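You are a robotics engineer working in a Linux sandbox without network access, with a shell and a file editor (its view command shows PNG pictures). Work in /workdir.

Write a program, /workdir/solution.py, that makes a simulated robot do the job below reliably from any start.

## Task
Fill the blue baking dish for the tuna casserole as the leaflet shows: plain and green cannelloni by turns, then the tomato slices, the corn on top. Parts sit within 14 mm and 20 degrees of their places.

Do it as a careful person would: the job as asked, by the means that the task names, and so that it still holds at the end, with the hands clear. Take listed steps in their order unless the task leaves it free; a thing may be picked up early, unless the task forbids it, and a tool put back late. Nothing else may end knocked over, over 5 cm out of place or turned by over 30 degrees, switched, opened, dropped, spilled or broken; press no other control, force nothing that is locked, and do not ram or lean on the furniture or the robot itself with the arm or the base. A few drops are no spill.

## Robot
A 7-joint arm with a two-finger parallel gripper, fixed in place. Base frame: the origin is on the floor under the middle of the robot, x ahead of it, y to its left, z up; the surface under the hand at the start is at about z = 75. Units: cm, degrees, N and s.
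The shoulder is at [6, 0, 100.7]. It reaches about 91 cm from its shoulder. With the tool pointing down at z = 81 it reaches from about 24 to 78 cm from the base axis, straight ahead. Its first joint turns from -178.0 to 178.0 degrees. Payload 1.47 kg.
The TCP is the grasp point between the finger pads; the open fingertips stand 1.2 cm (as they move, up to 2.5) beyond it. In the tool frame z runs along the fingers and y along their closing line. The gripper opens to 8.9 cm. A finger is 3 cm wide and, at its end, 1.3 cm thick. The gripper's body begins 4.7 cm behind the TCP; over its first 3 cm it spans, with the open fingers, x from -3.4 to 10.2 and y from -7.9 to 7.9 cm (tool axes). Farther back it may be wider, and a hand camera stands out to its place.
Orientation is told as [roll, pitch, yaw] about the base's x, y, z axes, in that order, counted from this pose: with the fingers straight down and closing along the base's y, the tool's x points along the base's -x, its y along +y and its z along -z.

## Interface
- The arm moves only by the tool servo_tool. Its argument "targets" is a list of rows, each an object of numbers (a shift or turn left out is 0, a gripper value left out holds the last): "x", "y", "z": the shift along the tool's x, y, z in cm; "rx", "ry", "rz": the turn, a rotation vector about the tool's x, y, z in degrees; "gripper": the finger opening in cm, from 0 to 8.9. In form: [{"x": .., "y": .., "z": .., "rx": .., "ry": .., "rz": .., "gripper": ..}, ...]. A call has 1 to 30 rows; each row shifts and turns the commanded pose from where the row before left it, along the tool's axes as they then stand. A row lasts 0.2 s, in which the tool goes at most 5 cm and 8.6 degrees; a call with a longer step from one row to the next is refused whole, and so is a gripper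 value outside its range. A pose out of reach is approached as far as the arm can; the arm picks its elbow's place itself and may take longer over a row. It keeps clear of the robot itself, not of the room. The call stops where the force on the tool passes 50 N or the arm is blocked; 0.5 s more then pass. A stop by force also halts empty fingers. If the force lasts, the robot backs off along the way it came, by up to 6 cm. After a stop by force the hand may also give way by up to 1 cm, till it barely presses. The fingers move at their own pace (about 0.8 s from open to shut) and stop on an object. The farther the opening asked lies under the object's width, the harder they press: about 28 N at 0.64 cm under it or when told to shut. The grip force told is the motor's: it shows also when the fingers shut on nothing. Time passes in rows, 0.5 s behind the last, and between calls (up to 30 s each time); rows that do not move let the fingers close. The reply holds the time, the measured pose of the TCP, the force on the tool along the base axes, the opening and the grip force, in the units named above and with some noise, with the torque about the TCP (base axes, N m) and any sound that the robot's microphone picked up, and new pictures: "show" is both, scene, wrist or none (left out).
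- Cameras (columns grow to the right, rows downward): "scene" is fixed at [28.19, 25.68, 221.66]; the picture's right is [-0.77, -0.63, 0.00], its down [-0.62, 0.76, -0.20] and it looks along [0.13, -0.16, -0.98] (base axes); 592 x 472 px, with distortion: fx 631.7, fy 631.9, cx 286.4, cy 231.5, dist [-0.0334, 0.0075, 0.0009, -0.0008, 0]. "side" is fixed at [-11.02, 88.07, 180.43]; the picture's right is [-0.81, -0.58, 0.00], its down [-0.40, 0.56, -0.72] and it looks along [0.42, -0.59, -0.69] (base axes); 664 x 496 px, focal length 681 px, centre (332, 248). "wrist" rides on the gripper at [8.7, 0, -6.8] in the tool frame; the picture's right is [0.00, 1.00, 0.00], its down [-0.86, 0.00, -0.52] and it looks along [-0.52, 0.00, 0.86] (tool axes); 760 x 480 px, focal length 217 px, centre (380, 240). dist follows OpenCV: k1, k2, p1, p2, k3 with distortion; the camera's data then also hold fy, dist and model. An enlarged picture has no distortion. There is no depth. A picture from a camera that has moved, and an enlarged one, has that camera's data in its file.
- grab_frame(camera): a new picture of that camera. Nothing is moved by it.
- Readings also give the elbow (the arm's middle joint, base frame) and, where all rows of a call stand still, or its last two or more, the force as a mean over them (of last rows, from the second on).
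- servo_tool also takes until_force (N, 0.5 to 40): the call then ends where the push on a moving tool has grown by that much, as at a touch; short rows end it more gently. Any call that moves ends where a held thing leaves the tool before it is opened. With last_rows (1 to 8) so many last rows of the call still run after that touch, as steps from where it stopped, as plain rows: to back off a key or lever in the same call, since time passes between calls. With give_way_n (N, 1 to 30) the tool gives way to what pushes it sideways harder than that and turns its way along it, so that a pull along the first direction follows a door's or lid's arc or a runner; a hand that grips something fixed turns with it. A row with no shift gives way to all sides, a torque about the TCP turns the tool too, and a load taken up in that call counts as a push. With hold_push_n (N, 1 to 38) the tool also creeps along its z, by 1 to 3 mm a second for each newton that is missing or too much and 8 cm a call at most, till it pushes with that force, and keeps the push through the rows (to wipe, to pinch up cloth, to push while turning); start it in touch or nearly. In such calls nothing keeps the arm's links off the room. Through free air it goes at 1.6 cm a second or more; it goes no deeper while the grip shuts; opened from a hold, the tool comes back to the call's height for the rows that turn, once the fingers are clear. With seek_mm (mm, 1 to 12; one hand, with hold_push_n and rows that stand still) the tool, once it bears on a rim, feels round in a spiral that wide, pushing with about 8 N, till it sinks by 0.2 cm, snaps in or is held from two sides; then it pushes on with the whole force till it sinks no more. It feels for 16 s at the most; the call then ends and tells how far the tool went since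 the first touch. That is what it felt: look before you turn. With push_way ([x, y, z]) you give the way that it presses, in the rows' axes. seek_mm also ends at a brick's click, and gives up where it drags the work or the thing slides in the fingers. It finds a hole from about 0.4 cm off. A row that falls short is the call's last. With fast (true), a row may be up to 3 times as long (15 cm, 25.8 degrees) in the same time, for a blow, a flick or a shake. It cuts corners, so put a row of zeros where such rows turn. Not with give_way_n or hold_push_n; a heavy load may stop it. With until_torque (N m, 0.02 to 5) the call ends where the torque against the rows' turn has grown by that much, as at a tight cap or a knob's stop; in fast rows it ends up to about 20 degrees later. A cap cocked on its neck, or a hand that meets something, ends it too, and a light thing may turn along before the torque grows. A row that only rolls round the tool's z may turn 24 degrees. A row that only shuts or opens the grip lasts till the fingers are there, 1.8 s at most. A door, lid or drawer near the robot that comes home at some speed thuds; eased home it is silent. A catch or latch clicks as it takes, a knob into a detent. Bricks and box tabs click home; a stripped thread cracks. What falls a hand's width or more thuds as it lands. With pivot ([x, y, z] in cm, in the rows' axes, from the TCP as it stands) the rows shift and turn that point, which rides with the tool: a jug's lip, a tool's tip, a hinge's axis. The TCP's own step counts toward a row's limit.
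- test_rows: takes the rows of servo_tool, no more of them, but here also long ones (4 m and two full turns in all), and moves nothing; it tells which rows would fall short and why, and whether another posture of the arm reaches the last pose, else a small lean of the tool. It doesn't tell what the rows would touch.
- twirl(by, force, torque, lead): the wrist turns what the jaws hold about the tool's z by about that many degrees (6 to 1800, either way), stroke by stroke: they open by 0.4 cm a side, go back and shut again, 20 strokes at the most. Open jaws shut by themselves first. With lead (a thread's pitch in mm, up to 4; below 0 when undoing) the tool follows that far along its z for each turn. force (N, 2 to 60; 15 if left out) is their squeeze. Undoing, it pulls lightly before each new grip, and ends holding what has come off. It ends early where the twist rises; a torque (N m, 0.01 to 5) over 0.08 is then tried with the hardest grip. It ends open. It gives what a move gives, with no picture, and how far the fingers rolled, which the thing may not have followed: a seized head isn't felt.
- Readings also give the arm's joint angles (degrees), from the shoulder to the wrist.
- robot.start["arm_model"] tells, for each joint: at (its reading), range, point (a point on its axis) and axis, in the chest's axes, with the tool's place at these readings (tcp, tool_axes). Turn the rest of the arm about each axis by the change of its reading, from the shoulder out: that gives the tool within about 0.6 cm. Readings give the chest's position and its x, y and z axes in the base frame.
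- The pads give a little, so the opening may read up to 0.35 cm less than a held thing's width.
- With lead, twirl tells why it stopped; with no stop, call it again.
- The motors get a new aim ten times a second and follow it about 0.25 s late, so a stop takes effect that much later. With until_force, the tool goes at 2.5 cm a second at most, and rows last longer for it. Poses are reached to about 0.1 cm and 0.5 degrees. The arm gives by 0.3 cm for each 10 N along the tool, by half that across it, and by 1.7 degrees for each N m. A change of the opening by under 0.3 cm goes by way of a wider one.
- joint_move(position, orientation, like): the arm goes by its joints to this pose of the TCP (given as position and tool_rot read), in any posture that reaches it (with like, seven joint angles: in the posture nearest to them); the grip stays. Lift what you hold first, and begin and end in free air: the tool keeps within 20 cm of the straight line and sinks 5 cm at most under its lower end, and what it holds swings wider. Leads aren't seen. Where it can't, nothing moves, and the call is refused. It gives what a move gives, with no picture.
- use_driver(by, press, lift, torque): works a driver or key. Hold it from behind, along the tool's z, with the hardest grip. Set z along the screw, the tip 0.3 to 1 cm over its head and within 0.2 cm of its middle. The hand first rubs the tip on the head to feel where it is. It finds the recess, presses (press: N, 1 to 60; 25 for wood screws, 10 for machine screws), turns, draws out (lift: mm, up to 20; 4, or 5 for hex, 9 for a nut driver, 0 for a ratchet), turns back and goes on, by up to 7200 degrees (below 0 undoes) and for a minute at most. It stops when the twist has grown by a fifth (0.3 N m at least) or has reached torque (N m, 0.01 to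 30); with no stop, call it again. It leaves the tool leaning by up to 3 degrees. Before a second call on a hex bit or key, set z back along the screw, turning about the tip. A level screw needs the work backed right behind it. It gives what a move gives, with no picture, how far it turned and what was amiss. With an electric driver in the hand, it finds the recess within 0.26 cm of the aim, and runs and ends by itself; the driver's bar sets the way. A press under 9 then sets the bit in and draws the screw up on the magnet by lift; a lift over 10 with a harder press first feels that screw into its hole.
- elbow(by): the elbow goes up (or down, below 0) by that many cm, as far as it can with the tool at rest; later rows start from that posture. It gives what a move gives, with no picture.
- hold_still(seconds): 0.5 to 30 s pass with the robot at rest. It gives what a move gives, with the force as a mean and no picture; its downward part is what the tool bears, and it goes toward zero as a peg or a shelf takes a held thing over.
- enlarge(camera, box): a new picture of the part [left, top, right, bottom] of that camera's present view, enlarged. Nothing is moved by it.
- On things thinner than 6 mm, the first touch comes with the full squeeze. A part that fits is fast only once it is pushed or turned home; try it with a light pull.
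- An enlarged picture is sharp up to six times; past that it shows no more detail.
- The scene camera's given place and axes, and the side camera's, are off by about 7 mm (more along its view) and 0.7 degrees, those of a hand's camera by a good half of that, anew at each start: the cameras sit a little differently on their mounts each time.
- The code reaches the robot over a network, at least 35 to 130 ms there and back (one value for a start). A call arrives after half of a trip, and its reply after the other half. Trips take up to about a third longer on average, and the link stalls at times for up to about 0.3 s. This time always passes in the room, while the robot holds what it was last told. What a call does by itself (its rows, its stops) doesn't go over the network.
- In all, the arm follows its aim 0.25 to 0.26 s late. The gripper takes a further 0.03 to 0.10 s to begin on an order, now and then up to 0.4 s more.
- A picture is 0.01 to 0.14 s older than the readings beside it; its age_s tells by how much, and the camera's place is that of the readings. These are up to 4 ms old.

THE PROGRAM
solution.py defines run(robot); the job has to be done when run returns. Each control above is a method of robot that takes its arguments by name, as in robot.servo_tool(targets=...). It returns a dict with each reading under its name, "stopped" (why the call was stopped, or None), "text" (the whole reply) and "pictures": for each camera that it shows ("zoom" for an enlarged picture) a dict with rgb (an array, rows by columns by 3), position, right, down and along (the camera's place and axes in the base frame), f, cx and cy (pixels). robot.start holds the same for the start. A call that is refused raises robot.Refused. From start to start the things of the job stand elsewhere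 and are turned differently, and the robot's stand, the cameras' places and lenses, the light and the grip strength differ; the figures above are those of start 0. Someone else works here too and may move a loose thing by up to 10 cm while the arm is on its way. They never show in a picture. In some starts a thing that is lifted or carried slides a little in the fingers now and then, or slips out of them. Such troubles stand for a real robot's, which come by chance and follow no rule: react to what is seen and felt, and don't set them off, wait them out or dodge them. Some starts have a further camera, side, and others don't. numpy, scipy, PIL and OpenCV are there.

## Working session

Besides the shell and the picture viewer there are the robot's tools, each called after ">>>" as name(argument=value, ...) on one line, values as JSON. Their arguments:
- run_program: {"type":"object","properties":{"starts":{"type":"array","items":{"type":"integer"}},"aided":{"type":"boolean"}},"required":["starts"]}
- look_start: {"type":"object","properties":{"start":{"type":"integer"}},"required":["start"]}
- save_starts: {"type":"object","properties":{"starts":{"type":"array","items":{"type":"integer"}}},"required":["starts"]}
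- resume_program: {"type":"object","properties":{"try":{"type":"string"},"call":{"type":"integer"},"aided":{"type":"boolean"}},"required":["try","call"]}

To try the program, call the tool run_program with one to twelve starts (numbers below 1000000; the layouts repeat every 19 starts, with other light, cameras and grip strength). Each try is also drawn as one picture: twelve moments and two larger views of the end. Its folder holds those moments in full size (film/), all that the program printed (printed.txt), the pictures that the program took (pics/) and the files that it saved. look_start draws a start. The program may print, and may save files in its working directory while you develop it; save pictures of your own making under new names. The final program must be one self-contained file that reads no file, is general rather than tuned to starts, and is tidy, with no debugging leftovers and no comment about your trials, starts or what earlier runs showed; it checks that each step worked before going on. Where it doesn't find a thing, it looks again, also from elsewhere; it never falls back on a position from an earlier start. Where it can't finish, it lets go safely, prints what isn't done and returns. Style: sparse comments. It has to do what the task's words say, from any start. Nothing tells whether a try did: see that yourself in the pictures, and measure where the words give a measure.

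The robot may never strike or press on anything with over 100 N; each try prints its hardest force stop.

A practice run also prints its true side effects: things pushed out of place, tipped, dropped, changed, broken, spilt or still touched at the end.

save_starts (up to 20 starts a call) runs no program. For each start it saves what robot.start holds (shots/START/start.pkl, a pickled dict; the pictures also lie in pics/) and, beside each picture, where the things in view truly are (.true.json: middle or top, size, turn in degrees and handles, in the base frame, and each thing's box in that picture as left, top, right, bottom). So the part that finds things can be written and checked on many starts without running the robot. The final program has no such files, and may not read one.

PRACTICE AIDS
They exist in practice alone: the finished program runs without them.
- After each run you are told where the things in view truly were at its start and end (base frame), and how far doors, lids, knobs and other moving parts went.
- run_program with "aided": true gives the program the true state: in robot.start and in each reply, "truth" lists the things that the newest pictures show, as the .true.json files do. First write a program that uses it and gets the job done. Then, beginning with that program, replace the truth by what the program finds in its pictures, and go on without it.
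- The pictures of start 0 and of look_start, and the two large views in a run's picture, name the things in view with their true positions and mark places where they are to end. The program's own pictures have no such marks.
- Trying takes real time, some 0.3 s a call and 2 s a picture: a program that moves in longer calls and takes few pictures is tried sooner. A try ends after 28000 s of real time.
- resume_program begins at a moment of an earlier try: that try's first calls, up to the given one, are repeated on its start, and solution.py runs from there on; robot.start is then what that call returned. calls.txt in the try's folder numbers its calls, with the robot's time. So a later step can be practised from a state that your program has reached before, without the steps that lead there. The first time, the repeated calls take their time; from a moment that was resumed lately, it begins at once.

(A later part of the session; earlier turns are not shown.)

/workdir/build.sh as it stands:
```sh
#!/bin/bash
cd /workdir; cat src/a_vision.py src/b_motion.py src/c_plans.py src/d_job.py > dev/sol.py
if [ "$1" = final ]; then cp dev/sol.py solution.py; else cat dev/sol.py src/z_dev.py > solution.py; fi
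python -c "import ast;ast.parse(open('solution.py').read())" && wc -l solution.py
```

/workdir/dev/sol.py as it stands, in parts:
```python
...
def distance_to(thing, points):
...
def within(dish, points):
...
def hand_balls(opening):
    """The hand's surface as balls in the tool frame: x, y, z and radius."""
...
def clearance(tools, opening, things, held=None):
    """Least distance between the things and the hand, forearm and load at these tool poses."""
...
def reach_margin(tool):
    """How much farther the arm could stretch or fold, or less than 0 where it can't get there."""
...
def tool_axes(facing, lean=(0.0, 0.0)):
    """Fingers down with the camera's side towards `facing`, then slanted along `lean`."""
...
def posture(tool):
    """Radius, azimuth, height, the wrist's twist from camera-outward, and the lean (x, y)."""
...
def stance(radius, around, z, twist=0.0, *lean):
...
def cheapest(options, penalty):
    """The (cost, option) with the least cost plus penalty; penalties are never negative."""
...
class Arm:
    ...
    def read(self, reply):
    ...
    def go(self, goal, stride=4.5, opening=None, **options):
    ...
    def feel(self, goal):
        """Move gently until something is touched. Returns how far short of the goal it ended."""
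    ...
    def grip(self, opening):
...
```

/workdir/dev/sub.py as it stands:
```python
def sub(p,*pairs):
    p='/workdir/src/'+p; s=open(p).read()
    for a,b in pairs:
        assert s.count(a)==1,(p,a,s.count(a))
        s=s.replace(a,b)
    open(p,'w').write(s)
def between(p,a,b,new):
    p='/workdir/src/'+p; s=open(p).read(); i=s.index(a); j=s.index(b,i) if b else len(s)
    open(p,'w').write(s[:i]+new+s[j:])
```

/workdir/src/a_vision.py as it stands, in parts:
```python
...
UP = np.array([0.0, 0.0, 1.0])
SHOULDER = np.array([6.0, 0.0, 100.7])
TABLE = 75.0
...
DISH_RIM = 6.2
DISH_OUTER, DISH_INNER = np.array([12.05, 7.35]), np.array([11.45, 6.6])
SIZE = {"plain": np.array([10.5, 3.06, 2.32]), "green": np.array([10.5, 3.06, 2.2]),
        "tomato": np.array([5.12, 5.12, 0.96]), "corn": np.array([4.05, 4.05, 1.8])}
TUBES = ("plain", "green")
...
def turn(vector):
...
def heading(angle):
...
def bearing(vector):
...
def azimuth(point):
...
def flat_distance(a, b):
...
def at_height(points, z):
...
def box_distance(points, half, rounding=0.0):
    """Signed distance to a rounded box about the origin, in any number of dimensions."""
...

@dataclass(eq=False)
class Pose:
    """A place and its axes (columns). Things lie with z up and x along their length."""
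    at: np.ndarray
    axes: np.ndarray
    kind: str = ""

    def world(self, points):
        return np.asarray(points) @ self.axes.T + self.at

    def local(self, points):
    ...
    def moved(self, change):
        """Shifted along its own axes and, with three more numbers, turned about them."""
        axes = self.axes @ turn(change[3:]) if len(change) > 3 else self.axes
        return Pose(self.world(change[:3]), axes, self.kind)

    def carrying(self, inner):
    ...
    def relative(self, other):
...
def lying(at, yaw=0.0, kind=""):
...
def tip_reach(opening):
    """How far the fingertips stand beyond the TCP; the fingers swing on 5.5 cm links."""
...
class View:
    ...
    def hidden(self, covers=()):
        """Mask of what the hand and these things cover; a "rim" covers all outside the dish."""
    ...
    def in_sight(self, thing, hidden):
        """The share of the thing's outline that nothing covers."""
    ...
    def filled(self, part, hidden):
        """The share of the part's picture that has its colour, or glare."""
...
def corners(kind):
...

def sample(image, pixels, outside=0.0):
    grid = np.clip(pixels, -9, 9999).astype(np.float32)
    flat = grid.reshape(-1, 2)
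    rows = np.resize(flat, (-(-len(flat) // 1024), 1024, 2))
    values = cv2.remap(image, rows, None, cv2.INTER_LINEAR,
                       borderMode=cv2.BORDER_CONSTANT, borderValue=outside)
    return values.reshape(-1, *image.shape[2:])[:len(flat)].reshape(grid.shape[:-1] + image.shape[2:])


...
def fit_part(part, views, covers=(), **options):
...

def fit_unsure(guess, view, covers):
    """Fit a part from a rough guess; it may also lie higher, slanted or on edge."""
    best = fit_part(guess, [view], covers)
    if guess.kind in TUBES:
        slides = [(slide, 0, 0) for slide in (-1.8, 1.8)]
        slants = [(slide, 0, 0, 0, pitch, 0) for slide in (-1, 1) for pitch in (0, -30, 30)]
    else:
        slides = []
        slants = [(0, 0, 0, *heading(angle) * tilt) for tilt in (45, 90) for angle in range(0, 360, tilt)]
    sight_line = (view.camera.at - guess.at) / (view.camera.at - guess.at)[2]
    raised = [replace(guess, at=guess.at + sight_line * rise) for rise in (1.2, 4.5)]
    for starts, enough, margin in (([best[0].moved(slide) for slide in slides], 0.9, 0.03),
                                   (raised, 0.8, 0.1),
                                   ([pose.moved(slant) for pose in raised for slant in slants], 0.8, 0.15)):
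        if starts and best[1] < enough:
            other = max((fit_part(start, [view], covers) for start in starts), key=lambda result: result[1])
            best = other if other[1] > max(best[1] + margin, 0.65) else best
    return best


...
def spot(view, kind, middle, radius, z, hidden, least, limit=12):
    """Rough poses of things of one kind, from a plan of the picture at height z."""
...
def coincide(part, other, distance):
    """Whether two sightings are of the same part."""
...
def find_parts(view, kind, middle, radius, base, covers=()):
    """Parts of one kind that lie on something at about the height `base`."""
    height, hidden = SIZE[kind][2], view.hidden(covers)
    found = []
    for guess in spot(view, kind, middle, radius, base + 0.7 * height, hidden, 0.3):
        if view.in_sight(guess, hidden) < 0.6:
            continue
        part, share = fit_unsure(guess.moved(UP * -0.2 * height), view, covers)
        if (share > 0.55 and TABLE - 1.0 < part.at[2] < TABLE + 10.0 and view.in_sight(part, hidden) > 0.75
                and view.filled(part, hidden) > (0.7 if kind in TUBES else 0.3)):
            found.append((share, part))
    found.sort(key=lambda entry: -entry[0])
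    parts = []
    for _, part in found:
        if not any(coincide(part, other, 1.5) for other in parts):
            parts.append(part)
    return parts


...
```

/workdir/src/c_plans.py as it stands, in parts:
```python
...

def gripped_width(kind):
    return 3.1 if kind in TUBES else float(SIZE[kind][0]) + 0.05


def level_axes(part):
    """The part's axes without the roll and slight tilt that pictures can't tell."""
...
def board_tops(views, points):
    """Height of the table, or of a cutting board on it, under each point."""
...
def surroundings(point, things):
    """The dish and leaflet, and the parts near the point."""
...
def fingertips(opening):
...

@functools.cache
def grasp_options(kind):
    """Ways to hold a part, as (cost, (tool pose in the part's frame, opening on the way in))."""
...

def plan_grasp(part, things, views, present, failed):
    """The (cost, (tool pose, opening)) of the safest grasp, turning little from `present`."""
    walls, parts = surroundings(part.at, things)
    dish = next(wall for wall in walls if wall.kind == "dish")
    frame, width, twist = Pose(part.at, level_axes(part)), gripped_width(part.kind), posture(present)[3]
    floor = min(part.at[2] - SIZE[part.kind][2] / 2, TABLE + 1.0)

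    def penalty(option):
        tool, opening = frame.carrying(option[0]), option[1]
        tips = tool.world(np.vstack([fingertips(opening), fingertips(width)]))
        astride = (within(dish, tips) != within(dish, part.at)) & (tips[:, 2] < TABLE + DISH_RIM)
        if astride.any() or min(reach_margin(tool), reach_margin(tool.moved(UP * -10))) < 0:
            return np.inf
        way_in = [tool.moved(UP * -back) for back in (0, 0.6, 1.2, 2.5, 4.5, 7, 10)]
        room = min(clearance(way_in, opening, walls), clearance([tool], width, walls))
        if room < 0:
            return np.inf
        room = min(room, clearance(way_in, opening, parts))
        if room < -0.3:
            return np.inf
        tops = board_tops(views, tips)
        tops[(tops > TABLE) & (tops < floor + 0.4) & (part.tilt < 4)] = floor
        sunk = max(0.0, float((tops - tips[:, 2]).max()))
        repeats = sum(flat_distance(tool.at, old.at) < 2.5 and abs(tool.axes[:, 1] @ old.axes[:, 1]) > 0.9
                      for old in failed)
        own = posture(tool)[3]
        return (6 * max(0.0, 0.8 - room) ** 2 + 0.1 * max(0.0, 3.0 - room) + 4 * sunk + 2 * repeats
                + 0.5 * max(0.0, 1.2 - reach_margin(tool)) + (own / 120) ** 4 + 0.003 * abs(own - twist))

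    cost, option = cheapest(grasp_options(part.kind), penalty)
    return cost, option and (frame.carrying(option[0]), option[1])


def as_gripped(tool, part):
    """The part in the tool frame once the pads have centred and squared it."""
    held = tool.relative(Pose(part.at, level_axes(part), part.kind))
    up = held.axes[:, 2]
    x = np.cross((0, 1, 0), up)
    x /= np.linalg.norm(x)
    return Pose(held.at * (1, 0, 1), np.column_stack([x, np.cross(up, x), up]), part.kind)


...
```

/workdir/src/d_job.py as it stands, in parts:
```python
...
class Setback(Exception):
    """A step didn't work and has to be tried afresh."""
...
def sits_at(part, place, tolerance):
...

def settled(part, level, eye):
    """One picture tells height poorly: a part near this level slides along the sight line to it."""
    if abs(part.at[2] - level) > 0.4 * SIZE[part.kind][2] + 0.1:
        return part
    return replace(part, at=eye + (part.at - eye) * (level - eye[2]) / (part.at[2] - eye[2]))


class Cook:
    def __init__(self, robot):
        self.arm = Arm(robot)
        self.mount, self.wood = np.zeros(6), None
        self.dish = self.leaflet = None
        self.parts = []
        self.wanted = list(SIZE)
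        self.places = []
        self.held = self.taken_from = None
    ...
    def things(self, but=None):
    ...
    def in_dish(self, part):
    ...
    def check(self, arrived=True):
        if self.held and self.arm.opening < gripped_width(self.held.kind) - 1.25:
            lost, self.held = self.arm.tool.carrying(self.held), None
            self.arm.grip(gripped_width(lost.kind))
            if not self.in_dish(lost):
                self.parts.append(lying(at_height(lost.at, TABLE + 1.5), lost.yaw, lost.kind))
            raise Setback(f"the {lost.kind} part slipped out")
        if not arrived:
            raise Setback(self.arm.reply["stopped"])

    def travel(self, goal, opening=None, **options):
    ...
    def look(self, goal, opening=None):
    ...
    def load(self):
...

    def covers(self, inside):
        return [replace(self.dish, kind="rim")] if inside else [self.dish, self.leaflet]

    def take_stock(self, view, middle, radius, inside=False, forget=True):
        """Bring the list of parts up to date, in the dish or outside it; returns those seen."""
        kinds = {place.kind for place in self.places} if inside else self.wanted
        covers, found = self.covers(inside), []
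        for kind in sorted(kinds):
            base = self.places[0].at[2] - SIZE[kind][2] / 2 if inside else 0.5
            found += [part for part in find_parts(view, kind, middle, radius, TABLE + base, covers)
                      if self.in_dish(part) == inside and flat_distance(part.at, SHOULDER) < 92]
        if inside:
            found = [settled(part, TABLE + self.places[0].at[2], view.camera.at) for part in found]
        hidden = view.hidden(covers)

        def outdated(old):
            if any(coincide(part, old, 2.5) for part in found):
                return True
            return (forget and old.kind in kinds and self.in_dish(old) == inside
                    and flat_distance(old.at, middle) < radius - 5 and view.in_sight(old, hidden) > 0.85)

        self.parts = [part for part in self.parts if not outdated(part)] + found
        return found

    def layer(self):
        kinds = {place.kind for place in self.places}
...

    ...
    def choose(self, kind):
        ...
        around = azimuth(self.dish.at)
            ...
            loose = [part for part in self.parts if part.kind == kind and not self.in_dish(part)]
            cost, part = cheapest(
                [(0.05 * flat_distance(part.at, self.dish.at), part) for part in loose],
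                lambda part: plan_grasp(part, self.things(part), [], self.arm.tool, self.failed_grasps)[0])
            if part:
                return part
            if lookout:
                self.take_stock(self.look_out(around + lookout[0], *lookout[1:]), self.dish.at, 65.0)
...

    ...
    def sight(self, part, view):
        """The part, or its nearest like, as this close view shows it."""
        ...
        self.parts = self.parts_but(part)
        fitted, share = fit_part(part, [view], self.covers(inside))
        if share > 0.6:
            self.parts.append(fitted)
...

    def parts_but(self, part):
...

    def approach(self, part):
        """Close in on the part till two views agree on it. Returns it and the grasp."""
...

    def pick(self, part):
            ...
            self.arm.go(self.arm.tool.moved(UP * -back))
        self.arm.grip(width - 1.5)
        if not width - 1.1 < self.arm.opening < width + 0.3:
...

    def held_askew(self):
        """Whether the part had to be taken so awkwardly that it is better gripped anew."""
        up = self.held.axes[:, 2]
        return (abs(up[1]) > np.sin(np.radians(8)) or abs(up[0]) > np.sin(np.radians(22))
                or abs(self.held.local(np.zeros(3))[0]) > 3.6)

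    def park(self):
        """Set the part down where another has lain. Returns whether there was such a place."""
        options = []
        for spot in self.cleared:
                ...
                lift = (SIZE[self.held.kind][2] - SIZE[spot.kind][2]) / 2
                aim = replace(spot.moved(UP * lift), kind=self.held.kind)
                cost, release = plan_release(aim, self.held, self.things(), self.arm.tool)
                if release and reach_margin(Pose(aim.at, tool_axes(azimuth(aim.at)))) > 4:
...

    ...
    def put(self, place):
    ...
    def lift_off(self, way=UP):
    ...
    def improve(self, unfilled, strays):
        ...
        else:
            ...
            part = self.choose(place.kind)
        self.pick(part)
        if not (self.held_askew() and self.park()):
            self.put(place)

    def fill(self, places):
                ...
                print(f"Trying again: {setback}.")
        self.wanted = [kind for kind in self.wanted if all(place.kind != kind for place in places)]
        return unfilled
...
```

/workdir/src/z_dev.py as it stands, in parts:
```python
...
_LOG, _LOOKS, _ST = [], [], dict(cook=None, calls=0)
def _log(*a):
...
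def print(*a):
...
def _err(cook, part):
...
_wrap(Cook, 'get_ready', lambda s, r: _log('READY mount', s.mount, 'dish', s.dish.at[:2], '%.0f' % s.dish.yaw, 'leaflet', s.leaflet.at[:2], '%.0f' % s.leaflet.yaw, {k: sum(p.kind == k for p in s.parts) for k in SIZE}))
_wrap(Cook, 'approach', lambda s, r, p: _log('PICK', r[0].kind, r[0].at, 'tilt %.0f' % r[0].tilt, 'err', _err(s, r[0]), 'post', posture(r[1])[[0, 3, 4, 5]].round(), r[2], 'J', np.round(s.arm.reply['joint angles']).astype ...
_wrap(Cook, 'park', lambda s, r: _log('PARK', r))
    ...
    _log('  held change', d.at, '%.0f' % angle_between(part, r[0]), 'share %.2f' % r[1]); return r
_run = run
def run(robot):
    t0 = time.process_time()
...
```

```bash
cd /workdir/dev; python - <<'E'
from sub import *
sub('a_vision.py',
('''def sample(image''','''def top_of(part):
    return part.world(corners(part.kind))[:, 2].max()


def sample(image'''),
('''def fit_unsure(guess, view, covers):
    """Fit a part from a rough guess; it may also lie higher, slanted or on edge."""
    best = fit_part(guess, [view], covers)
    if guess.kind in TUBES:
        slides = [(slide, 0, 0) for slide in (-1.8, 1.8)]
''','''def slid_to(part, z, view):
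    """The part moved along the line of sight to this height."""
    eye = view.camera.at
    return replace(part, at=eye + (part.at - eye) * (z - eye[2]) / (part.at[2] - eye[2]))


def fit_unsure(guess, view, covers):
    """Fit a part from a rough guess; it may also lie higher, rolled, slanted or on edge."""
    best = fit_part(guess, [view], covers)
    if guess.kind in TUBES:
        slides = [(-1.8, 0, 0), (1.8, 0, 0)]
'''),
('''    sight_line = (view.camera.at - guess.at) / (view.camera.at - guess.at)[2]
    raised = [replace(guess, at=guess.at + sight_line * rise) for rise in (1.2, 4.5)]
''','''    raised = [slid_to(guess, guess.at[2] + rise, view) for rise in (1.2, 4.5)]
'''),
('''        if (share > 0.55 and TABLE - 1.0 < part.at[2] < TABLE + 10.0 and view.in_sight(part, hidden) > 0.75
                and view.filled(part, hidden) > (0.7 if kind in TUBES else 0.3)):
''','''        eye = part.local(view.camera.at)
        plausible = view.filled(part, hidden) > 0.7 and abs(eye[0]) < 0.9 * np.linalg.norm(eye)
        if (share > 0.55 and TABLE - 1.0 < part.at[2] < TABLE + 10.0 and view.in_sight(part, hidden) > 0.75
                and (plausible or kind not in TUBES)):
'''))
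sub('c_plans.py',
('''def gripped_width(kind):''','''@dataclass
class Move:
    """Where the hand goes for a part: to grasp it or, with a shift, to push it."""
    tool: Pose
    opening: float
    shift: np.ndarray | None = None


def gripped_width(kind):'''),
('''@functools.cache
def grasp_options''','''def way_in(tool):
    return [tool.moved(UP * -back) for back in (0, 0.6, 1.2, 2.5, 4.5, 7, 10)]


def strain(tool, opening, present, failed):
    """Cost of a pose for the arm: its stretch, the wrist's twist, and failures at like poses."""
    balls = hand_balls(opening)
    margin = min(reach_margin(tool), reach_margin(tool.moved(UP * -10)) + 1.2)
    if margin < 0 or tool.tilt > 55 or (tool.world(balls[:, :3])[:, 2] - balls[:, 3]).min() < TABLE - 0.4:
        return np.inf
    repeats = sum(flat_distance(tool.at, old.at) < 2.5 and abs(tool.axes[:, 1] @ old.axes[:, 1]) > 0.9
                  for old in failed)
    twist = posture(tool)[3]
    return (0.5 * max(0.0, 1.2 - margin) + (twist / 120) ** 4 + 0.003 * abs(twist - posture(present)[3])
            + 2 * repeats)


@functools.cache
def grasp_options'''))
sub('c_plans.py',('''reach_margin(tool.moved(UP * -10)) + 1.2)''','''reach_margin(tool.moved(UP * -10)))'''))
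between('c_plans.py','def plan_grasp(','def as_gripped','''def plan_grasp(part, things, views, present, failed):
    """The (cost, move) of the safest grasp."""
    walls, parts = surroundings(part.at, things)
    dish = next(wall for wall in walls if wall.kind == "dish")
    frame, width = Pose(part.at, level_axes(part)), gripped_width(part.kind)
    floor = min(part.at[2] - SIZE[part.kind][2] / 2, TABLE + 1.0)

    def penalty(option):
        tool, opening = frame.carrying(option[0]), option[1]
        tips = tool.world(np.vstack([fingertips(opening), fingertips(width)]))
        astride = (within(dish, tips) != within(dish, part.at)) & (tips[:, 2] < TABLE + DISH_RIM)
        if astride.any() or clearance([tool], opening, parts) < -0.3:
            return np.inf
        off_walls = min(clearance(way_in(tool), opening, walls), clearance([tool], width, walls))
        room = min(off_walls, clearance(way_in(tool), opening, parts))
        if off_walls < 0 or room < -0.3:
            return np.inf
        tops = board_tops(views, tips)
        tops[(tops > TABLE) & (tops < floor + 0.4) & (part.tilt < 4)] = floor
        sunk = max(0.0, float((tops - tips[:, 2]).max()))
        return (6 * max(0.0, 0.8 - room) ** 2 + 0.1 * max(0.0, 3.0 - room) + 4 * sunk
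                + strain(tool, opening, present, failed))

    cost, option = cheapest(grasp_options(part.kind), penalty)
    return cost, option and Move(frame.carrying(option[0]), option[1])


def plan_push(part, shift, things, present, failed):
    """The (cost, move) by which the shut fingers push the part, low behind it if there is room."""
    walls, parts = surroundings(part.at, things)
    ahead, left = heading(bearing(shift)), heading(bearing(shift) + 90)
    options = []
    for facing, roll, pitch, aside, depth in itertools.product(
            (90, -90), (0, 12, 22, -12), (0, -15, 15), (0, -0.8, 0.8), (0.7, 0.5, 0.3, 0.0)):
        axes = tool_axes(bearing(shift) + facing, (pitch * left - roll * ahead)[:2])
        z = top_of(part) - depth - (fingertips(0.0) @ axes[2]).min()
        cost = 0.02 * abs(roll) + 0.05 * abs(pitch) + abs(aside) + 8 * (0.7 - depth) ** 2
        options.append((cost, Pose(at_height(part.at + aside * left, z), axes)))

    def behind(tool):
        while clearance([tool], 0.0, [part]) < -0.05:
            tool = Pose(tool.at - 0.1 * ahead, tool.axes)
        return tool

    def penalty(option):
        tool = behind(option)
        stroke = [Pose(tool.at + share * shift, tool.axes) for share in (0.3, 0.6, 1.0)]
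        off_walls, off_parts = clearance(way_in(tool) + stroke, 0.0, walls), clearance(way_in(tool), 0.0, parts)
        if off_walls < 0.05 or off_parts < -0.15:
            return np.inf
        return 2 * max(0.0, 0.5 - off_walls) + max(0.0, 0.3 - off_parts) + strain(tool, 0.0, present, failed)

    cost, option = cheapest(options, penalty)
    return cost, option and Move(behind(option), 0.0, shift)


def plan_freeing(part, things, present, failed):
    """A push that takes a hemmed-in part to where it can be grasped, or None."""
    walls, parts = surroundings(part.at, things)
    dish = next(wall for wall in walls if wall.kind == "dish")
    points = part.world(corners(part.kind)[::3] * 0.85)
    towards_edge = -heading(azimuth(dish.at))

    def penalty(shift):
        swept = np.vstack([points + share * shift for share in (0.3, 0.6, 1.0)])
        if ((within(dish, swept) != within(dish, part.at)).any()
                or any(distance_to(other, swept).min() < min(0.0, distance_to(other, points).min()) - 0.2
                       for other in walls + parts)):
            return np.inf
        cost = plan_push(part, shift, things, present, failed)[0]
        if np.isinf(cost):
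            return cost
        return cost + plan_grasp(replace(part, at=part.at + shift), things, [], present, [])[0]

    shifts = [length * heading(part.yaw + angle) for length in (2.0, 4.0, 8.0) for angle in range(0, 360, 45)]
    shift = cheapest([(0.3 * np.linalg.norm(shift) + 0.5 * max(0.0, shift @ towards_edge), shift)
                      for shift in shifts], penalty)[1]
    return None if shift is None else plan_push(part, shift, things, present, failed)[1]


''')
between('d_job.py','def settled(','class Cook','''def settled(part, level, view):
    """One picture tells height poorly, so a part that seems near this level is taken to be at it."""
    error = part.at[2] - level
    if part.kind in TUBES and error < -0.6:
        # A tube that rests on its shoulder is narrower, and so seems farther off.
        return slid_to(part, level + 0.3, view).moved((0, 0, 0, 42, 0, 0))
    return slid_to(part, level, view) if error < 0.4 * SIZE[part.kind][2] + 0.1 else part


''')
sub('d_job.py',
('''            if not self.in_dish(lost):
                self.parts.append(lying(at_height(lost.at, TABLE + 1.5), lost.yaw, lost.kind))
''','''            z = TABLE + 1.5 + (self.places[0].at[2] if self.in_dish(lost) else 0.0)
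            self.parts.append(lying(at_height(lost.at, z), lost.yaw, lost.kind))
'''))
between('d_job.py','    def covers(self','    def layer(self','''    def covers(self, part):
        """What may hide a part in this place."""
        if top_of(part) > TABLE + DISH_RIM + 0.2:
            return [self.leaflet]
        return [replace(self.dish, kind="rim")] if self.in_dish(part) else [self.dish, self.leaflet]

    def parts_on_table(self, view, middle, radius):
        return [part for kind in self.wanted
                for part in find_parts(view, kind, middle, radius, TABLE + 0.5, [self.dish, self.leaflet])
                if not self.in_dish(part) and flat_distance(part.at, SHOULDER) < 92]

    def parts_in_dish(self, view):
        """Parts of the present layer's kinds in the dish or on its rim."""
        found, level = [], TABLE + self.places[0].at[2]
        for kind in sorted(self.kinds()):
            high = [part for part in find_parts(view, kind, self.dish.at, 19.0, TABLE + DISH_RIM - 1, [self.leaflet])
                    if top_of(part) > TABLE + DISH_RIM + 0.2 and distance_to(self.dish, part.at) < 7]
            low = find_parts(view, kind, self.dish.at, 17.0, level - SIZE[kind][2] / 2, [replace(self.dish, kind="rim")])
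            found += high + [settled(part, level, view) for part in low
                             if self.in_dish(part) and not any(coincide(part, other, 1.5) for other in high)]
        return found

    def take_stock(self, view, middle, radius, inside=False, forget=True):
        """Bring the list of parts up to date, in the dish or outside it; returns those seen."""
        found = self.parts_in_dish(view) if inside else self.parts_on_table(view, middle, radius)

        def outdated(old):
            if any(coincide(part, old, 2.0 if inside else 2.5) for part in found):
                return True
            return (forget and old.kind in (self.kinds() if inside else self.wanted)
                    and self.in_dish(old) == inside and flat_distance(old.at, middle) < radius - 5
                    and (inside or top_of(old) < TABLE + DISH_RIM)
                    and view.in_sight(old, view.hidden(self.covers(old))) > 0.85)

        self.parts = [part for part in self.parts if not outdated(part)] + found
        return found

    def kinds(self):
        return {place.kind for place in self.places}

''')
sub('d_job.py',
('''        kinds = {place.kind for place in self.places}
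        return [part for part in self.parts if part.kind in kinds and self.in_dish(part)]''','''        return [part for part in self.parts if part.kind in self.kinds() and self.in_dish(part)]'''),
('''        self.wanted = [kind for kind in self.wanted if all(place.kind != kind for place in places)]''','''        self.wanted = [kind for kind in self.wanted if kind not in self.kinds()]'''),
('''            cost, part = cheapest(
                [(0.05 * flat_distance(part.at, self.dish.at), part) for part in loose],
                lambda part: plan_grasp(part, self.things(part), [], self.arm.tool, self.failed_grasps)[0])
            if part:
                return part
''','''            if loose:
                return cheapest([(0.05 * flat_distance(part.at, self.dish.at), part) for part in loose],
                                lambda part: min(50.0, self.best_grasp(part)[0]))[1]
'''),
('''        fitted, share = fit_part(part, [view], self.covers(inside))
''','''        fitted, share = fit_part(part, [view], self.covers(part))
'''))
between('d_job.py','    def approach(self','        self.arm.grip(width - 1.5)','''    def best_grasp(self, part, views=()):
        return plan_grasp(part, self.things(part), views, self.arm.tool, self.failed_grasps)

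    def plan_move(self, part, place, views):
        """Grasp the part if there is room; else push it home, or to where there is room."""
        cost, move = self.best_grasp(part, views)
        scene, target = (self.things(part), self.arm.tool, self.failed_grasps), self.dish.carrying(place)
        push = None
        if cost > 4 and sits_at(replace(part, at=at_height(target.at, part.at[2])), target, 1.2):
            shift = at_height(target.at - part.at, 0.0)
            push = plan_push(part, shift, *scene)[1] if np.linalg.norm(shift) < 3.0 else None
        if cost > 10 and not push:
            push = plan_freeing(part, *scene)
        if not (push or move):
            self.parts = self.parts_but(part)
            raise Setback(f"there's no room to grasp the {part.kind} part")
        return push or move

    def approach(self, part, place):
        """Close in on the part till two views agree on it. Returns it and the move."""
        views = []
        for _ in range(6):
            move = self.plan_move(part, place, views)
            if len(views) == 2:
                return part, move
            self.failed_grasps.append(move.tool)
            view = self.look(move.tool.moved(UP * (-4.5 if views else -10.0)), move.opening)
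            self.failed_grasps.pop()
            seen = self.sight(part, view)
            views = [*views, view] if flat_distance(seen.at, part.at) < 1.2 else [view]
            part = seen
            if len(views) == 2:
                both, share = fit_part(part, views, self.covers(part))
                if share > 0.5:
                    part.at, part.axes = both.at, both.axes
        raise Setback(f"the {part.kind} part doesn't keep still")

    def push(self, part, move):
        self.failed_grasps.append(move.tool)
        self.travel(move.tool.moved(UP * -3.5), move.opening)
        if self.arm.feel(move.tool) > 0.8:
            raise Setback(f"the fingers are held up behind the {part.kind} part")
        self.arm.go(Pose(self.arm.tool.at + move.shift - 0.15 * UP, move.tool.axes), stride=0.25, until_force=10.0)
        part.at = part.at + move.shift
        self.lift_off()

    def pick(self, part, move):
        tool, opening, width = move.tool, move.opening, gripped_width(part.kind)
        self.failed_grasps.append(tool)
        self.travel(tool.moved(UP * -3.5), opening)
        # The fingertips swing forward as they close. For thin parts the table is felt for first.
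        swing = tip_reach(width) - tip_reach(opening)
        beyond = 0.0 if part.kind in TUBES else swing + 0.65
        short = self.arm.feel(tool.moved(UP * beyond))
        if short > (0.6 if part.kind in TUBES else 1.0):
            raise Setback(f"a finger is held up beside the {part.kind} part")
        if beyond or self.arm.reply["stopped"]:
            back = max(swing + 0.15, beyond - short - 0.15 if part.tilt >= 4 else 0.0)
            self.arm.go(self.arm.tool.moved(UP * -back))
''')
sub('d_job.py',
('''        return (abs(up[1]) > np.sin(np.radians(8)) or abs(up[0]) > np.sin(np.radians(22))
                or abs(self.held.local(np.zeros(3))[0]) > 3.6)
''','''        return (abs(up[1]) > np.sin(np.radians(8)) or abs(up[0]) > np.sin(np.radians(22))
                or abs(self.held.local(np.zeros(3))[0]) > 3.6 or self.held_on_edge())

    def held_on_edge(self):
        return self.held.kind in TUBES and self.arm.opening < 2.85
'''),
('''                aim = replace(spot.moved(UP * lift), kind=self.held.kind)
''','''                # A tube held on edge is set down rolled over, to fall flat.
                change = (0, 0, lift + 0.5, 30, 0, 0) if self.held_on_edge() else (0, 0, lift)
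                aim = replace(spot.moved(np.array(change)), kind=self.held.kind)
'''),
('''        self.pick(part)
        if not (self.held_askew() and self.park()):
            self.put(place)
''','''        part, move = self.approach(part, place)
        if move.shift is not None:
            self.push(part, move)
            return
        self.pick(part, move)
        if not (self.held_askew() and self.park()):
            self.put(place)
'''))
sub('a_vision.py',('''        axes = self.axes @ turn(change[3:]) if''','''        axes = self.axes @ turn(np.array(change[3:])) if''')) if False else None
sub('z_dev.py',
('''lambda s, r, p: _log('PICK', r[0].kind, r[0].at, 'tilt %.0f' % r[0].tilt, 'err', _err(s, r[0]), 'post', posture(r[1])[[0, 3, 4, 5]].round(), r[2],''',
 '''lambda s, r, p, pl: _log('PICK' if r[1].shift is None else 'PUSH %s' % (r[1].shift @ s.dish.axes)[:2], r[0].kind, s.dish.local(r[0].at), 'err', _err(s, r[0]), 'post', posture(r[1].tool)[[0, 3, 4, 5]].round(), r[1].opening,'''),
('''_run = run
''','''PROVOKE = 0.0
_rng = np.random.default_rng()
_follow = Arm.follow
def follow(self, poses, opening=None, **options):
    c = _ST['cook']
    if c and c.held and len(poses) > 3 and not options and _rng.random() < PROVOKE:
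        near = [i for i, p in enumerate(poses[:-1]) if box_distance(c.dish.local(p.carrying(c.held).at)[:2], DISH_OUTER) < 4.5 and p.at[2] > 84]
        if near and flat_distance(poses[0].at, poses[-1].at) > 5:
            k = int(_rng.choice(near)); rows = []; w = gripped_width(c.held.kind)
            for a, b in itertools.pairwise([self.tool, *poses[:k + 1]]):
                step = a.relative(b); rows.append(dict(zip(("x", "y", "z", "rx", "ry", "rz"), np.r_[step.at, Rotation.from_matrix(step.axes).as_rotvec(degrees=True)].tolist())))
            rows += [dict(gripper=w + 1.0), {}, dict(gripper=w - 1.5), {}]
            if len(rows) <= 30:
                self.read(self.robot.servo_tool(targets=rows)); _log('PROVOKED at', c.dish.local(c.load()[0].at), c.held.kind); return True
    return _follow(self, poses, opening, **options)
Arm.follow = follow
_run = run
'''))
E
cd ..; ./build.sh; cd dev; cat > t3.py <<'E'
from t1 import *
dish,lf,parts=scene(1); pres=stance(45,azimuth(dish.at),89)
def D(x,y,z,yaw,k): return dish.carrying(lying((x,y,z),yaw,k))
def show(tag,p,T,shift=None):
    t0=time.time(); c,g=plan_grasp(p,T,[],pres,[]); t1=time.time()
    m=plan_freeing(p,T,pres,[]) if shift is None else plan_push(p,shift@dish.axes.T,T,pres,[])[1]
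    print(tag,'grasp %.1f'%c,m and ('shift',m.shift@dish.axes,'tip',dish.local(m.tool.world((0,0,2.43))),'lean',m.tool.axes[:,2]@dish.axes*57),'%.1fs %.1fs'%(t1-t0,time.time()-t1))
B=[dish,lf]
row=[D(x,0,1.8,90,'plain') for x in (-9,-5.5,-2.3,.8,8.2)]
show('5th',D(3.9,0,1.8,90,'plain'),B+row,np.array([1.3,0,0]))
show('rolled',D(3.9,0,2.1,90,'plain'),B+row[:4])
show('end wall in',D(9.8,0,1.8,90,'plain'),B+row[:2])
show('long wall in',D(4,5,1.8,0,'plain'),B+row[:2])
show('long wall out',D(0,-8.6,1.2,0,'plain'),B)
show('end wall out',D(-13.3,0,1.2,90,'plain'),B)
show('slice out',D(0,-9.6,.5,0,'tomato'),B)
show('slice under handle',D(14.3,0,.5,0,'tomato'),B)
show('slice corner in',D(8.8,4,3.5,0,'tomato'),B+row)
show('corn corner in',D(9.3,4.5,4.9,0,'corn'),B+row)
E
python t3.py
```

```text
1590 solution.py
5th grasp inf ('shift', array([1.3, 0. , 0. ]), 'tip', array([1.79, 0.  , 2.81]), 'lean', array([-11.85,   0.  , -55.75])) 2.0s 1.0s
rolled grasp inf ('shift', array([ 2., -0.,  0.]), 'tip', array([1.69, 0.  , 2.91]), 'lean', array([-11.85,   0.  , -55.75])) 2.1s 23.5s
end wall in grasp inf ('shift', array([-4.,  0.,  0.]), 'tip', array([9.8 , 0.  , 2.95]), 'lean', array([  0.,   0., -57.])) 0.3s 29.3s
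long wall in grasp inf ('shift', array([-2.83, -2.83,  0.  ]), 'tip', array([4.57, 4.43, 2.95]), 'lean', array([  0.,   0., -57.])) 0.4s 39.7s
long wall out grasp inf ('shift', array([-2.83, -2.83,  0.  ]), 'tip', array([-0.23, -9.08,  2.89]), 'lean', array([-18.64,   2.07, -53.83])) 0.6s 34.6s
end wall out grasp inf None 0.4s 33.2s
slice out grasp 0.4 ('shift', array([-2.,  0.,  0.]), 'tip', array([ 3.3 , -9.6 ,  0.18]), 'lean', array([  0.,   0., -57.])) 0.1s 1.8s
slice under handle grasp 2.4 None 0.3s 27.4s
slice corner in grasp inf None 0.1s 16.6s
corn corner in grasp inf ('shift', array([-4.,  0.,  0.]), 'tip', array([10.59,  4.5 ,  5.85]), 'lean', array([-11.85,   0.  , -55.75])) 0.1s 17.7s
```

```bash
cd /workdir/dev; python - <<'E'
from sub import *
sub('c_plans.py',
('''    options = []
    for facing, roll, pitch, aside, depth in itertools.product(
            (90, -90), (0, 12, 22, -12), (0, -15, 15), (0, -0.8, 0.8), (0.7, 0.5, 0.3, 0.0)):
        axes = tool_axes(bearing(shift) + facing, (pitch * left - roll * ahead)[:2])
        z = top_of(part) - depth - (fingertips(0.0) @ axes[2]).min()
        cost = 0.02 * abs(roll) + 0.05 * abs(pitch) + abs(aside) + 8 * (0.7 - depth) ** 2
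        options.append((cost, Pose(at_height(part.at + aside * left, z), axes)))
''','''    top, options = top_of(part), []
    slants = [(roll, pitch) for roll in (0, 12, 22, -12) for pitch in (0, -15, 15)] + [(0, -35), (0, 35)]
    for facing, (roll, pitch) in itertools.product((90, -90), slants):
        axes = tool_axes(bearing(shift) + facing, (pitch * left - roll * ahead)[:2])
        # Depths count from the part's top to the middle of the leading edge.
        edge = (fingertips(0.0) @ axes[2]).min() + 1.5 * abs(axes[2, 0])
        for aside, depth in itertools.product((0, -0.8, 0.8), (0.7, 0.5, 0.3, 0.0)):
            cost = 0.02 * abs(roll) + 0.05 * abs(pitch) + abs(aside) + 8 * (0.7 - depth) ** 2
            options.append((cost, Pose(at_height(part.at + aside * left, top - depth - edge), axes)))
'''))
between('c_plans.py','    def penalty(shift):\n        swept','def as_gripped','''    def blocked(shift):
        swept = np.vstack([points + share * shift for share in (0.3, 0.6, 1.0)])
        return ((within(dish, swept) != within(dish, part.at)).any()
                or any(distance_to(other, swept).min() < min(0.0, distance_to(other, points).min()) - 0.2
                       for other in walls + parts))

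    def penalty(move):
        return max(0.0, plan_grasp(replace(part, at=part.at + move.shift), things, [], present, [])[0] - 5.0)

    shifts = [length * heading(part.yaw + angle) for length in (2.0, 4.5, 8.0) for angle in range(0, 360, 45)]
    pushes = [plan_push(part, shift, things, present, failed) for shift in shifts if not blocked(shift)]
    return cheapest([(cost + 0.3 * np.linalg.norm(move.shift) + 0.5 * max(0.0, move.shift @ towards_edge), move)
                     for cost, move in pushes if move], penalty)[1]


''')
E
cd ..; ./build.sh; cd dev; cat >> t3.py <<'E'
p=D(8.8,4,3.5,0,'tomato'); print(plan_push(p,-2*dish.axes[:,0],B+row,pres,[])[0],plan_grasp(D(6.8,4,3.5,0,'tomato'),B+row,[],pres,[])[0],[distance_to(o,p.world(corners('tomato')[::3]*.85)).min() for o in B+row])
E
python t3.py | sed 's/array//g'
```

```text
1590 solution.py
5th grasp inf ('shift', ([1.3, 0. , 0. ]), 'tip', ([1.79, 0.  , 2.81]), 'lean', ([-11.85,   0.  , -55.75])) 2.4s 0.8s
rolled grasp inf ('shift', ([ 2., -0.,  0.]), 'tip', ([1.69, 0.  , 2.91]), 'lean', ([-11.85,   0.  , -55.75])) 2.2s 11.7s
end wall in grasp inf ('shift', ([-2.,  0.,  0.]), 'tip', ([9.8 , 0.  , 2.95]), 'lean', ([  0.,   0., -57.])) 0.3s 28.7s
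long wall in grasp inf ('shift', ([-0., -2.,  0.]), 'tip', ([4.  , 5.  , 2.95]), 'lean', ([  0.,   0., -57.])) 0.7s 36.8s
long wall out grasp inf ('shift', ([-8.,  0.,  0.]), 'tip', ([ 6.  , -9.4 ,  1.65]), 'lean', ([  0.,   0., -57.])) 0.4s 31.1s
end wall out grasp inf None 0.3s 48.5s
slice out grasp 0.4 ('shift', ([-2.,  0.,  0.]), 'tip', ([ 3.3 , -9.6 ,  0.18]), 'lean', ([  0.,   0., -57.])) 0.1s 20.5s
slice under handle grasp 2.4 ('shift', ([0., 2., 0.]), 'tip', ([13.71, -3.8 ,  0.58]), 'lean', ([-32.69,   0.  , -46.69])) 0.4s 34.5s
slice corner in grasp inf None 0.1s 25.5s
corn corner in grasp inf ('shift', ([-2.,  0.,  0.]), 'tip', ([10.59,  4.5 ,  5.85]), 'lean', ([-11.85,   0.  , -55.75])) 0.2s 27.1s
inf 4.606296343832399 [np.float64(0.4286589830327978), np.float64(10.738685859115073), np.float64(14.117328455154368), np.float64(10.629073729001801), np.float64(7.4484204228913615), np.float64(4.389464799253917), np.float64(0.1770000000000097)]
```

```bash
cd /workdir/dev; python - <<'E'
from sub import *
sub('c_plans.py',
('''itertools.product((0, -0.8, 0.8), (0.7, 0.5, 0.3, 0.0)):''','''itertools.product((0, -0.7, 0.7, -1.4, 1.4), (0.7, 0.5, 0.3, -0.1)):'''),
('''        while clearance([tool], 0.0, [part]) < -0.05:
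            tool = Pose(tool.at - 0.1 * ahead, tool.axes)
        return tool
''','''        back = 9.0 if clearance([tool], 0.0, [part]) < -0.05 else 0.0
        for _ in range(6 if back else 0):
            back -= clearance([Pose(tool.at - back * ahead, tool.axes)], 0.0, [part])
        return Pose(tool.at - back * ahead, tool.axes)
'''))
sub('d_job.py',
('''        if self.arm.feel(move.tool) > 0.8:
            raise Setback(f"the fingers are held up behind the {part.kind} part")
        self.arm.go(Pose(self.arm.tool.at + move.shift - 0.15 * UP, move.tool.axes), stride=0.25, until_force=10.0)
''','''        # Fingers that can't get low behind the part have to bear on it.
        bearing_on = move.tool.world(fingertips(0.0))[:, 2].min() > top_of(part) - 0.6
        if self.arm.feel(move.tool.moved(UP * 0.5 * bearing_on)) > 1.3:
            raise Setback(f"the fingers are held up behind the {part.kind} part")
        end = Pose(self.arm.tool.at + move.shift - UP * 0.15 * bearing_on, move.tool.axes)
        self.arm.go(end, stride=0.25, until_force=10.0)
'''))
E
cd ..; ./build.sh; cd dev; sed -i '$d' t3.py; python t3.py | sed 's/array//g'; cd ..; sed -i 's/^PROVOKE = .*/PROVOKE = 0.45/' src/z_dev.py; ./build.sh
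```

```text
1594 solution.py
5th grasp inf ('shift', ([1.3, 0. , 0. ]), 'tip', ([1.81, 0.  , 2.81]), 'lean', ([-11.85,   0.  , -55.75])) 2.3s 1.0s
rolled grasp inf ('shift', ([ 2., -0.,  0.]), 'tip', ([1.69, 0.  , 2.91]), 'lean', ([-11.85,   0.  , -55.75])) 2.0s 7.6s
end wall in grasp inf ('shift', ([-2.,  0.,  0.]), 'tip', ([9.8 , 0.  , 3.05]), 'lean', ([  0.,   0., -57.])) 0.5s 15.9s
long wall in grasp inf ('shift', ([-0., -2.,  0.]), 'tip', ([4.  , 5.  , 3.05]), 'lean', ([  0.,   0., -57.])) 0.5s 29.8s
long wall out grasp inf ('shift', ([-8.,  0.,  0.]), 'tip', ([ 6.32, -9.3 ,  1.65]), 'lean', ([  0.,   0., -57.])) 0.5s 31.5s
end wall out grasp inf None 0.4s 39.9s
slice out grasp 0.4 ('shift', ([-2.,  0.,  0.]), 'tip', ([ 3.92, -9.6 ,  0.18]), 'lean', ([  0.,   0., -57.])) 0.1s 14.7s
slice under handle grasp 2.4 ('shift', ([0., 2., 0.]), 'tip', ([15.07, -3.72,  0.18]), 'lean', ([-14.75,   0.  , -55.06])) 0.5s 23.1s
slice corner in grasp inf ('shift', ([-2.,  0.,  0.]), 'tip', ([8.8 , 4.  , 3.98]), 'lean', ([  0.,   0., -57.])) 0.1s 19.9s
corn corner in grasp inf ('shift', ([-2.,  0.,  0.]), 'tip', ([9.3, 4.5, 5.8]), 'lean', ([  0.,   0., -57.])) 0.2s 19.1s
1594 solution.py
```

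>>> run_program(starts=[61,63,64], aided=true)

```text
start 61: the program ran to its end; ended at 271 s after 132 calls; force stops 0; side effects: none; picture: runs/012_start61/film.png
truly, at the start (base frame, cm): blue baking dish middle [44.7, 30.0, 78.1], turned -45.0 degrees; plain cannelloni middle [6.8, 46.4, 76.8], turned 106.0 degrees; spinach cannelloni middle [15.1, 56.7, 76.2], turned -46.0 degrees; plain cannelloni middle [19.0, 40.7, 77.2], turned -48.0 degrees; spinach cannelloni middle [24.8, 53.7, 77.2], turned 108.0 degrees; plain cannelloni middle [23.7, 30.6, 76.2], turned 124.0 degrees; spinach cannelloni middle [32.1, 45.7, 77.2], turned 98.0 degrees; tomato slice middle [46.0, 4.1, 76.3], turned 156.0 degrees; corn wheel middle [75.6, 9.5, 76.7], turned 164.0 degrees; tomato slice middle [54.7, 10.0, 76.3], turned 169.0 degrees; corn wheel middle [63.9, 23.4, 76.7], turned -110.0 degrees; tomato slice middle [55.0, -0.7, 76.3], turned -171.0 degrees; corn wheel middle [65.6, 9.9, 76.7], turned 136.0 degrees; tomato slice middle [60.2, 4.5, 76.3], turned -178.0 degrees; corn wheel middle [60.2, 16.2, 76.7], turned 86.0 degrees; tomato slice middle [60.5, -6.2, 76.3], turned 164.0 degrees
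truly, at the end (base frame, cm): blue baking dish middle [44.7, 30.0, 78.1], turned -45.0 degrees; plain cannelloni middle [6.8, 46.4, 76.8], turned 106.0 degrees; spinach cannelloni middle [15.1, 56.7, 76.2], turned -46.0 degrees; plain cannelloni middle [19.0, 40.7, 77.2], turned -48.0 degrees; spinach cannelloni middle [24.8, 53.7, 77.2], turned 108.0 degrees; plain cannelloni middle [39.1, 35.8, 76.8], turned 134.0 degrees; spinach cannelloni middle [38.3, 37.8, 78.7], turned 136.0 degrees; tomato slice middle [46.0, 4.1, 76.3], turned 156.0 degrees; corn wheel middle [75.6, 9.5, 76.7], turned 164.0 degrees; tomato slice middle [54.7, 10.0, 76.3], turned 169.0 degrees; corn wheel middle [63.9, 23.4, 76.7], turned -110.0 degrees; tomato slice middle [55.0, -0.7, 76.3], turned -171.0 degrees; corn wheel middle [65.6, 9.9, 76.7], turned 136.0 degrees; tomato slice middle [60.2, 4.5, 76.3], turned -178.0 degrees; corn wheel middle [60.2, 16.2, 76.7], turned 86.0 degrees; tomato slice middle [60.5, -6.2, 76.3], turned 164.0 degrees
Trying again: the plain part slipped out.
Trying again: the green part slipped out.
Trying again: there's no room to grasp the green part.
Trying again: there's no room to grasp the green part.
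Not done: cannelloni (6 places), tomato slices (6 places), corn (6 places).

start 63: the program ran to its end; ended at 925 s after 363 calls; force stops 0; side effects: none; picture: runs/012_start63/film.png
truly, at the start (base frame, cm): blue baking dish middle [34.1, 40.6, 78.1], turned -45.0 degrees; plain cannelloni middle [-3.3, 60.3, 76.8], turned 166.0 degrees; spinach cannelloni middle [7.7, 67.7, 77.2], turned 136.0 degrees; plain cannelloni middle [6.2, 52.9, 77.2], turned -42.0 degrees; spinach cannelloni middle [16.8, 66.6, 77.2], turned -45.0 degrees; plain cannelloni middle [12.8, 47.4, 77.2], turned 144.0 degrees; spinach cannelloni middle [24.2, 59.4, 77.2], turned -52.0 degrees; tomato slice middle [26.0, 25.8, 75.5], turned -38.0 degrees; corn wheel middle [51.8, 41.3, 75.9], turned 12.0 degrees; tomato slice middle [44.8, 24.1, 76.3], turned -155.0 degrees; corn wheel middle [63.7, 35.0, 75.9], turned 164.0 degrees; tomato slice middle [40.2, 12.7, 76.3], turned -54.0 degrees; corn wheel middle [55.6, 20.9, 76.7], turned 135.0 degrees; tomato slice middle [50.0, 15.6, 76.3], turned -180.0 degrees; corn wheel middle [61.1, 27.1, 76.7], turned 144.0 degrees; tomato slice middle [46.2, 3.3, 76.3], turned -114.0 degrees
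truly, at the end (base frame, cm): blue baking dish middle [34.1, 40.6, 78.1], turned -45.0 degrees; plain cannelloni middle [32.7, 42.2, 76.8], turned 135.0 degrees; spinach cannelloni middle [7.7, 67.7, 77.2], turned 136.0 degrees; plain cannelloni middle [27.8, 46.6, 76.8], turned -47.0 degrees; spinach cannelloni middle [35.1, 39.6, 76.8], turned -45.0 degrees; plain cannelloni middle [28.7, 45.6, 79.0], turned 135.0 degrees; spinach cannelloni middle [30.4, 44.4, 76.8], turned -45.0 degrees; tomato slice middle [26.0, 25.8, 75.5], turned -38.0 degrees; corn wheel middle [51.8, 41.3, 75.9], turned 12.0 degrees; tomato slice middle [44.8, 24.1, 76.3], turned -155.0 degrees; corn wheel middle [63.7, 35.0, 75.9], turned 164.0 degrees; tomato slice middle [40.2, 12.7, 76.3], turned -54.0 degrees; corn wheel middle [55.6, 20.9, 76.7], turned 135.0 degrees; tomato slice middle [50.0, 15.6, 76.3], turned -180.0 degrees; corn wheel middle [61.1, 27.1, 76.7], turned 144.0 degrees; tomato slice middle [46.2, 3.3, 76.3], turned -114.0 degrees
Trying again: the plain part slipped out.
Trying again: the plain part slipped out.
Trying again: a finger is held up beside the plain part.
Trying again: the plain part slipped out.
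Not done: cannelloni (4 places), tomato slices (6 places), corn (6 places).

start 64: the program ran to its end; ended at 1679 s after 802 calls; force stops 0; side effects: none; picture: runs/012_start64/film.png
truly, at the start (base frame, cm): blue baking dish middle [42.5, 6.3, 78.1], turned 180.0 degrees; plain cannelloni middle [36.9, 44.9, 76.8], turned 128.0 degrees; spinach cannelloni middle [53.1, 42.8, 77.1], turned 170.0 degrees; plain cannelloni middle [40.1, 32.4, 77.2], turned -89.0 degrees; spinach cannelloni middle [56.4, 31.6, 77.2], turned -90.0 degrees; plain cannelloni middle [36.0, 20.0, 76.2], turned -99.0 degrees; spinach cannelloni middle [59.8, 16.9, 76.2], turned -1.0 degrees; tomato slice middle [30.0, -10.8, 76.0], turned 92.0 degrees; corn wheel middle [49.5, -6.5, 75.9], turned -153.0 degrees; tomato slice middle [40.7, -16.6, 76.3], turned 124.0 degrees; corn wheel middle [53.1, -19.6, 76.7], turned -62.0 degrees; tomato slice middle [33.4, -24.4, 76.3], turned 144.0 degrees; corn wheel middle [41.9, -7.2, 75.9], turned 116.0 degrees; tomato slice middle [40.7, -24.4, 76.3], turned 137.0 degrees; corn wheel middle [56.9, -33.0, 76.7], turned -91.0 degrees; tomato slice middle [33.4, -32.2, 76.3], turned 119.0 degrees
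truly, at the end (base frame, cm): blue baking dish middle [39.5, 7.1, 78.1], turned -179.0 degrees; plain cannelloni middle [30.8, 6.9, 76.8], turned -176.0 degrees; spinach cannelloni middle [41.0, 7.2, 76.8], turned -179.0 degrees; plain cannelloni middle [37.7, 7.0, 76.8], turned 3.0 degrees; spinach cannelloni middle [47.7, 7.1, 76.8], turned 1.0 degrees; plain cannelloni middle [44.4, 7.1, 76.8], turned -179.0 degrees; spinach cannelloni middle [34.1, 7.1, 76.8], turned 7.0 degrees; tomato slice middle [32.7, 9.8, 78.5], turned -164.0 degrees; corn wheel middle [39.5, 4.1, 79.9], turned -153.0 degrees; tomato slice middle [46.4, 4.4, 78.5], turned -164.0 degrees; corn wheel middle [46.4, 10.1, 79.9], turned 8.0 degrees; tomato slice middle [39.7, 10.1, 78.5], turned -66.0 degrees; corn wheel middle [32.3, 9.8, 79.9], turned 92.0 degrees; tomato slice middle [46.3, 10.1, 78.5], turned 167.0 degrees; corn wheel middle [32.5, 4.0, 79.9], turned -45.0 degrees; tomato slice middle [39.6, 4.3, 78.5], turned 149.0 degrees
Trying again: a finger is held up beside the plain part.
Trying again: the plain part slipped out.
Trying again: the green part slipped out.
Trying again: the green part isn't where it was.
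The dish is filled.
```

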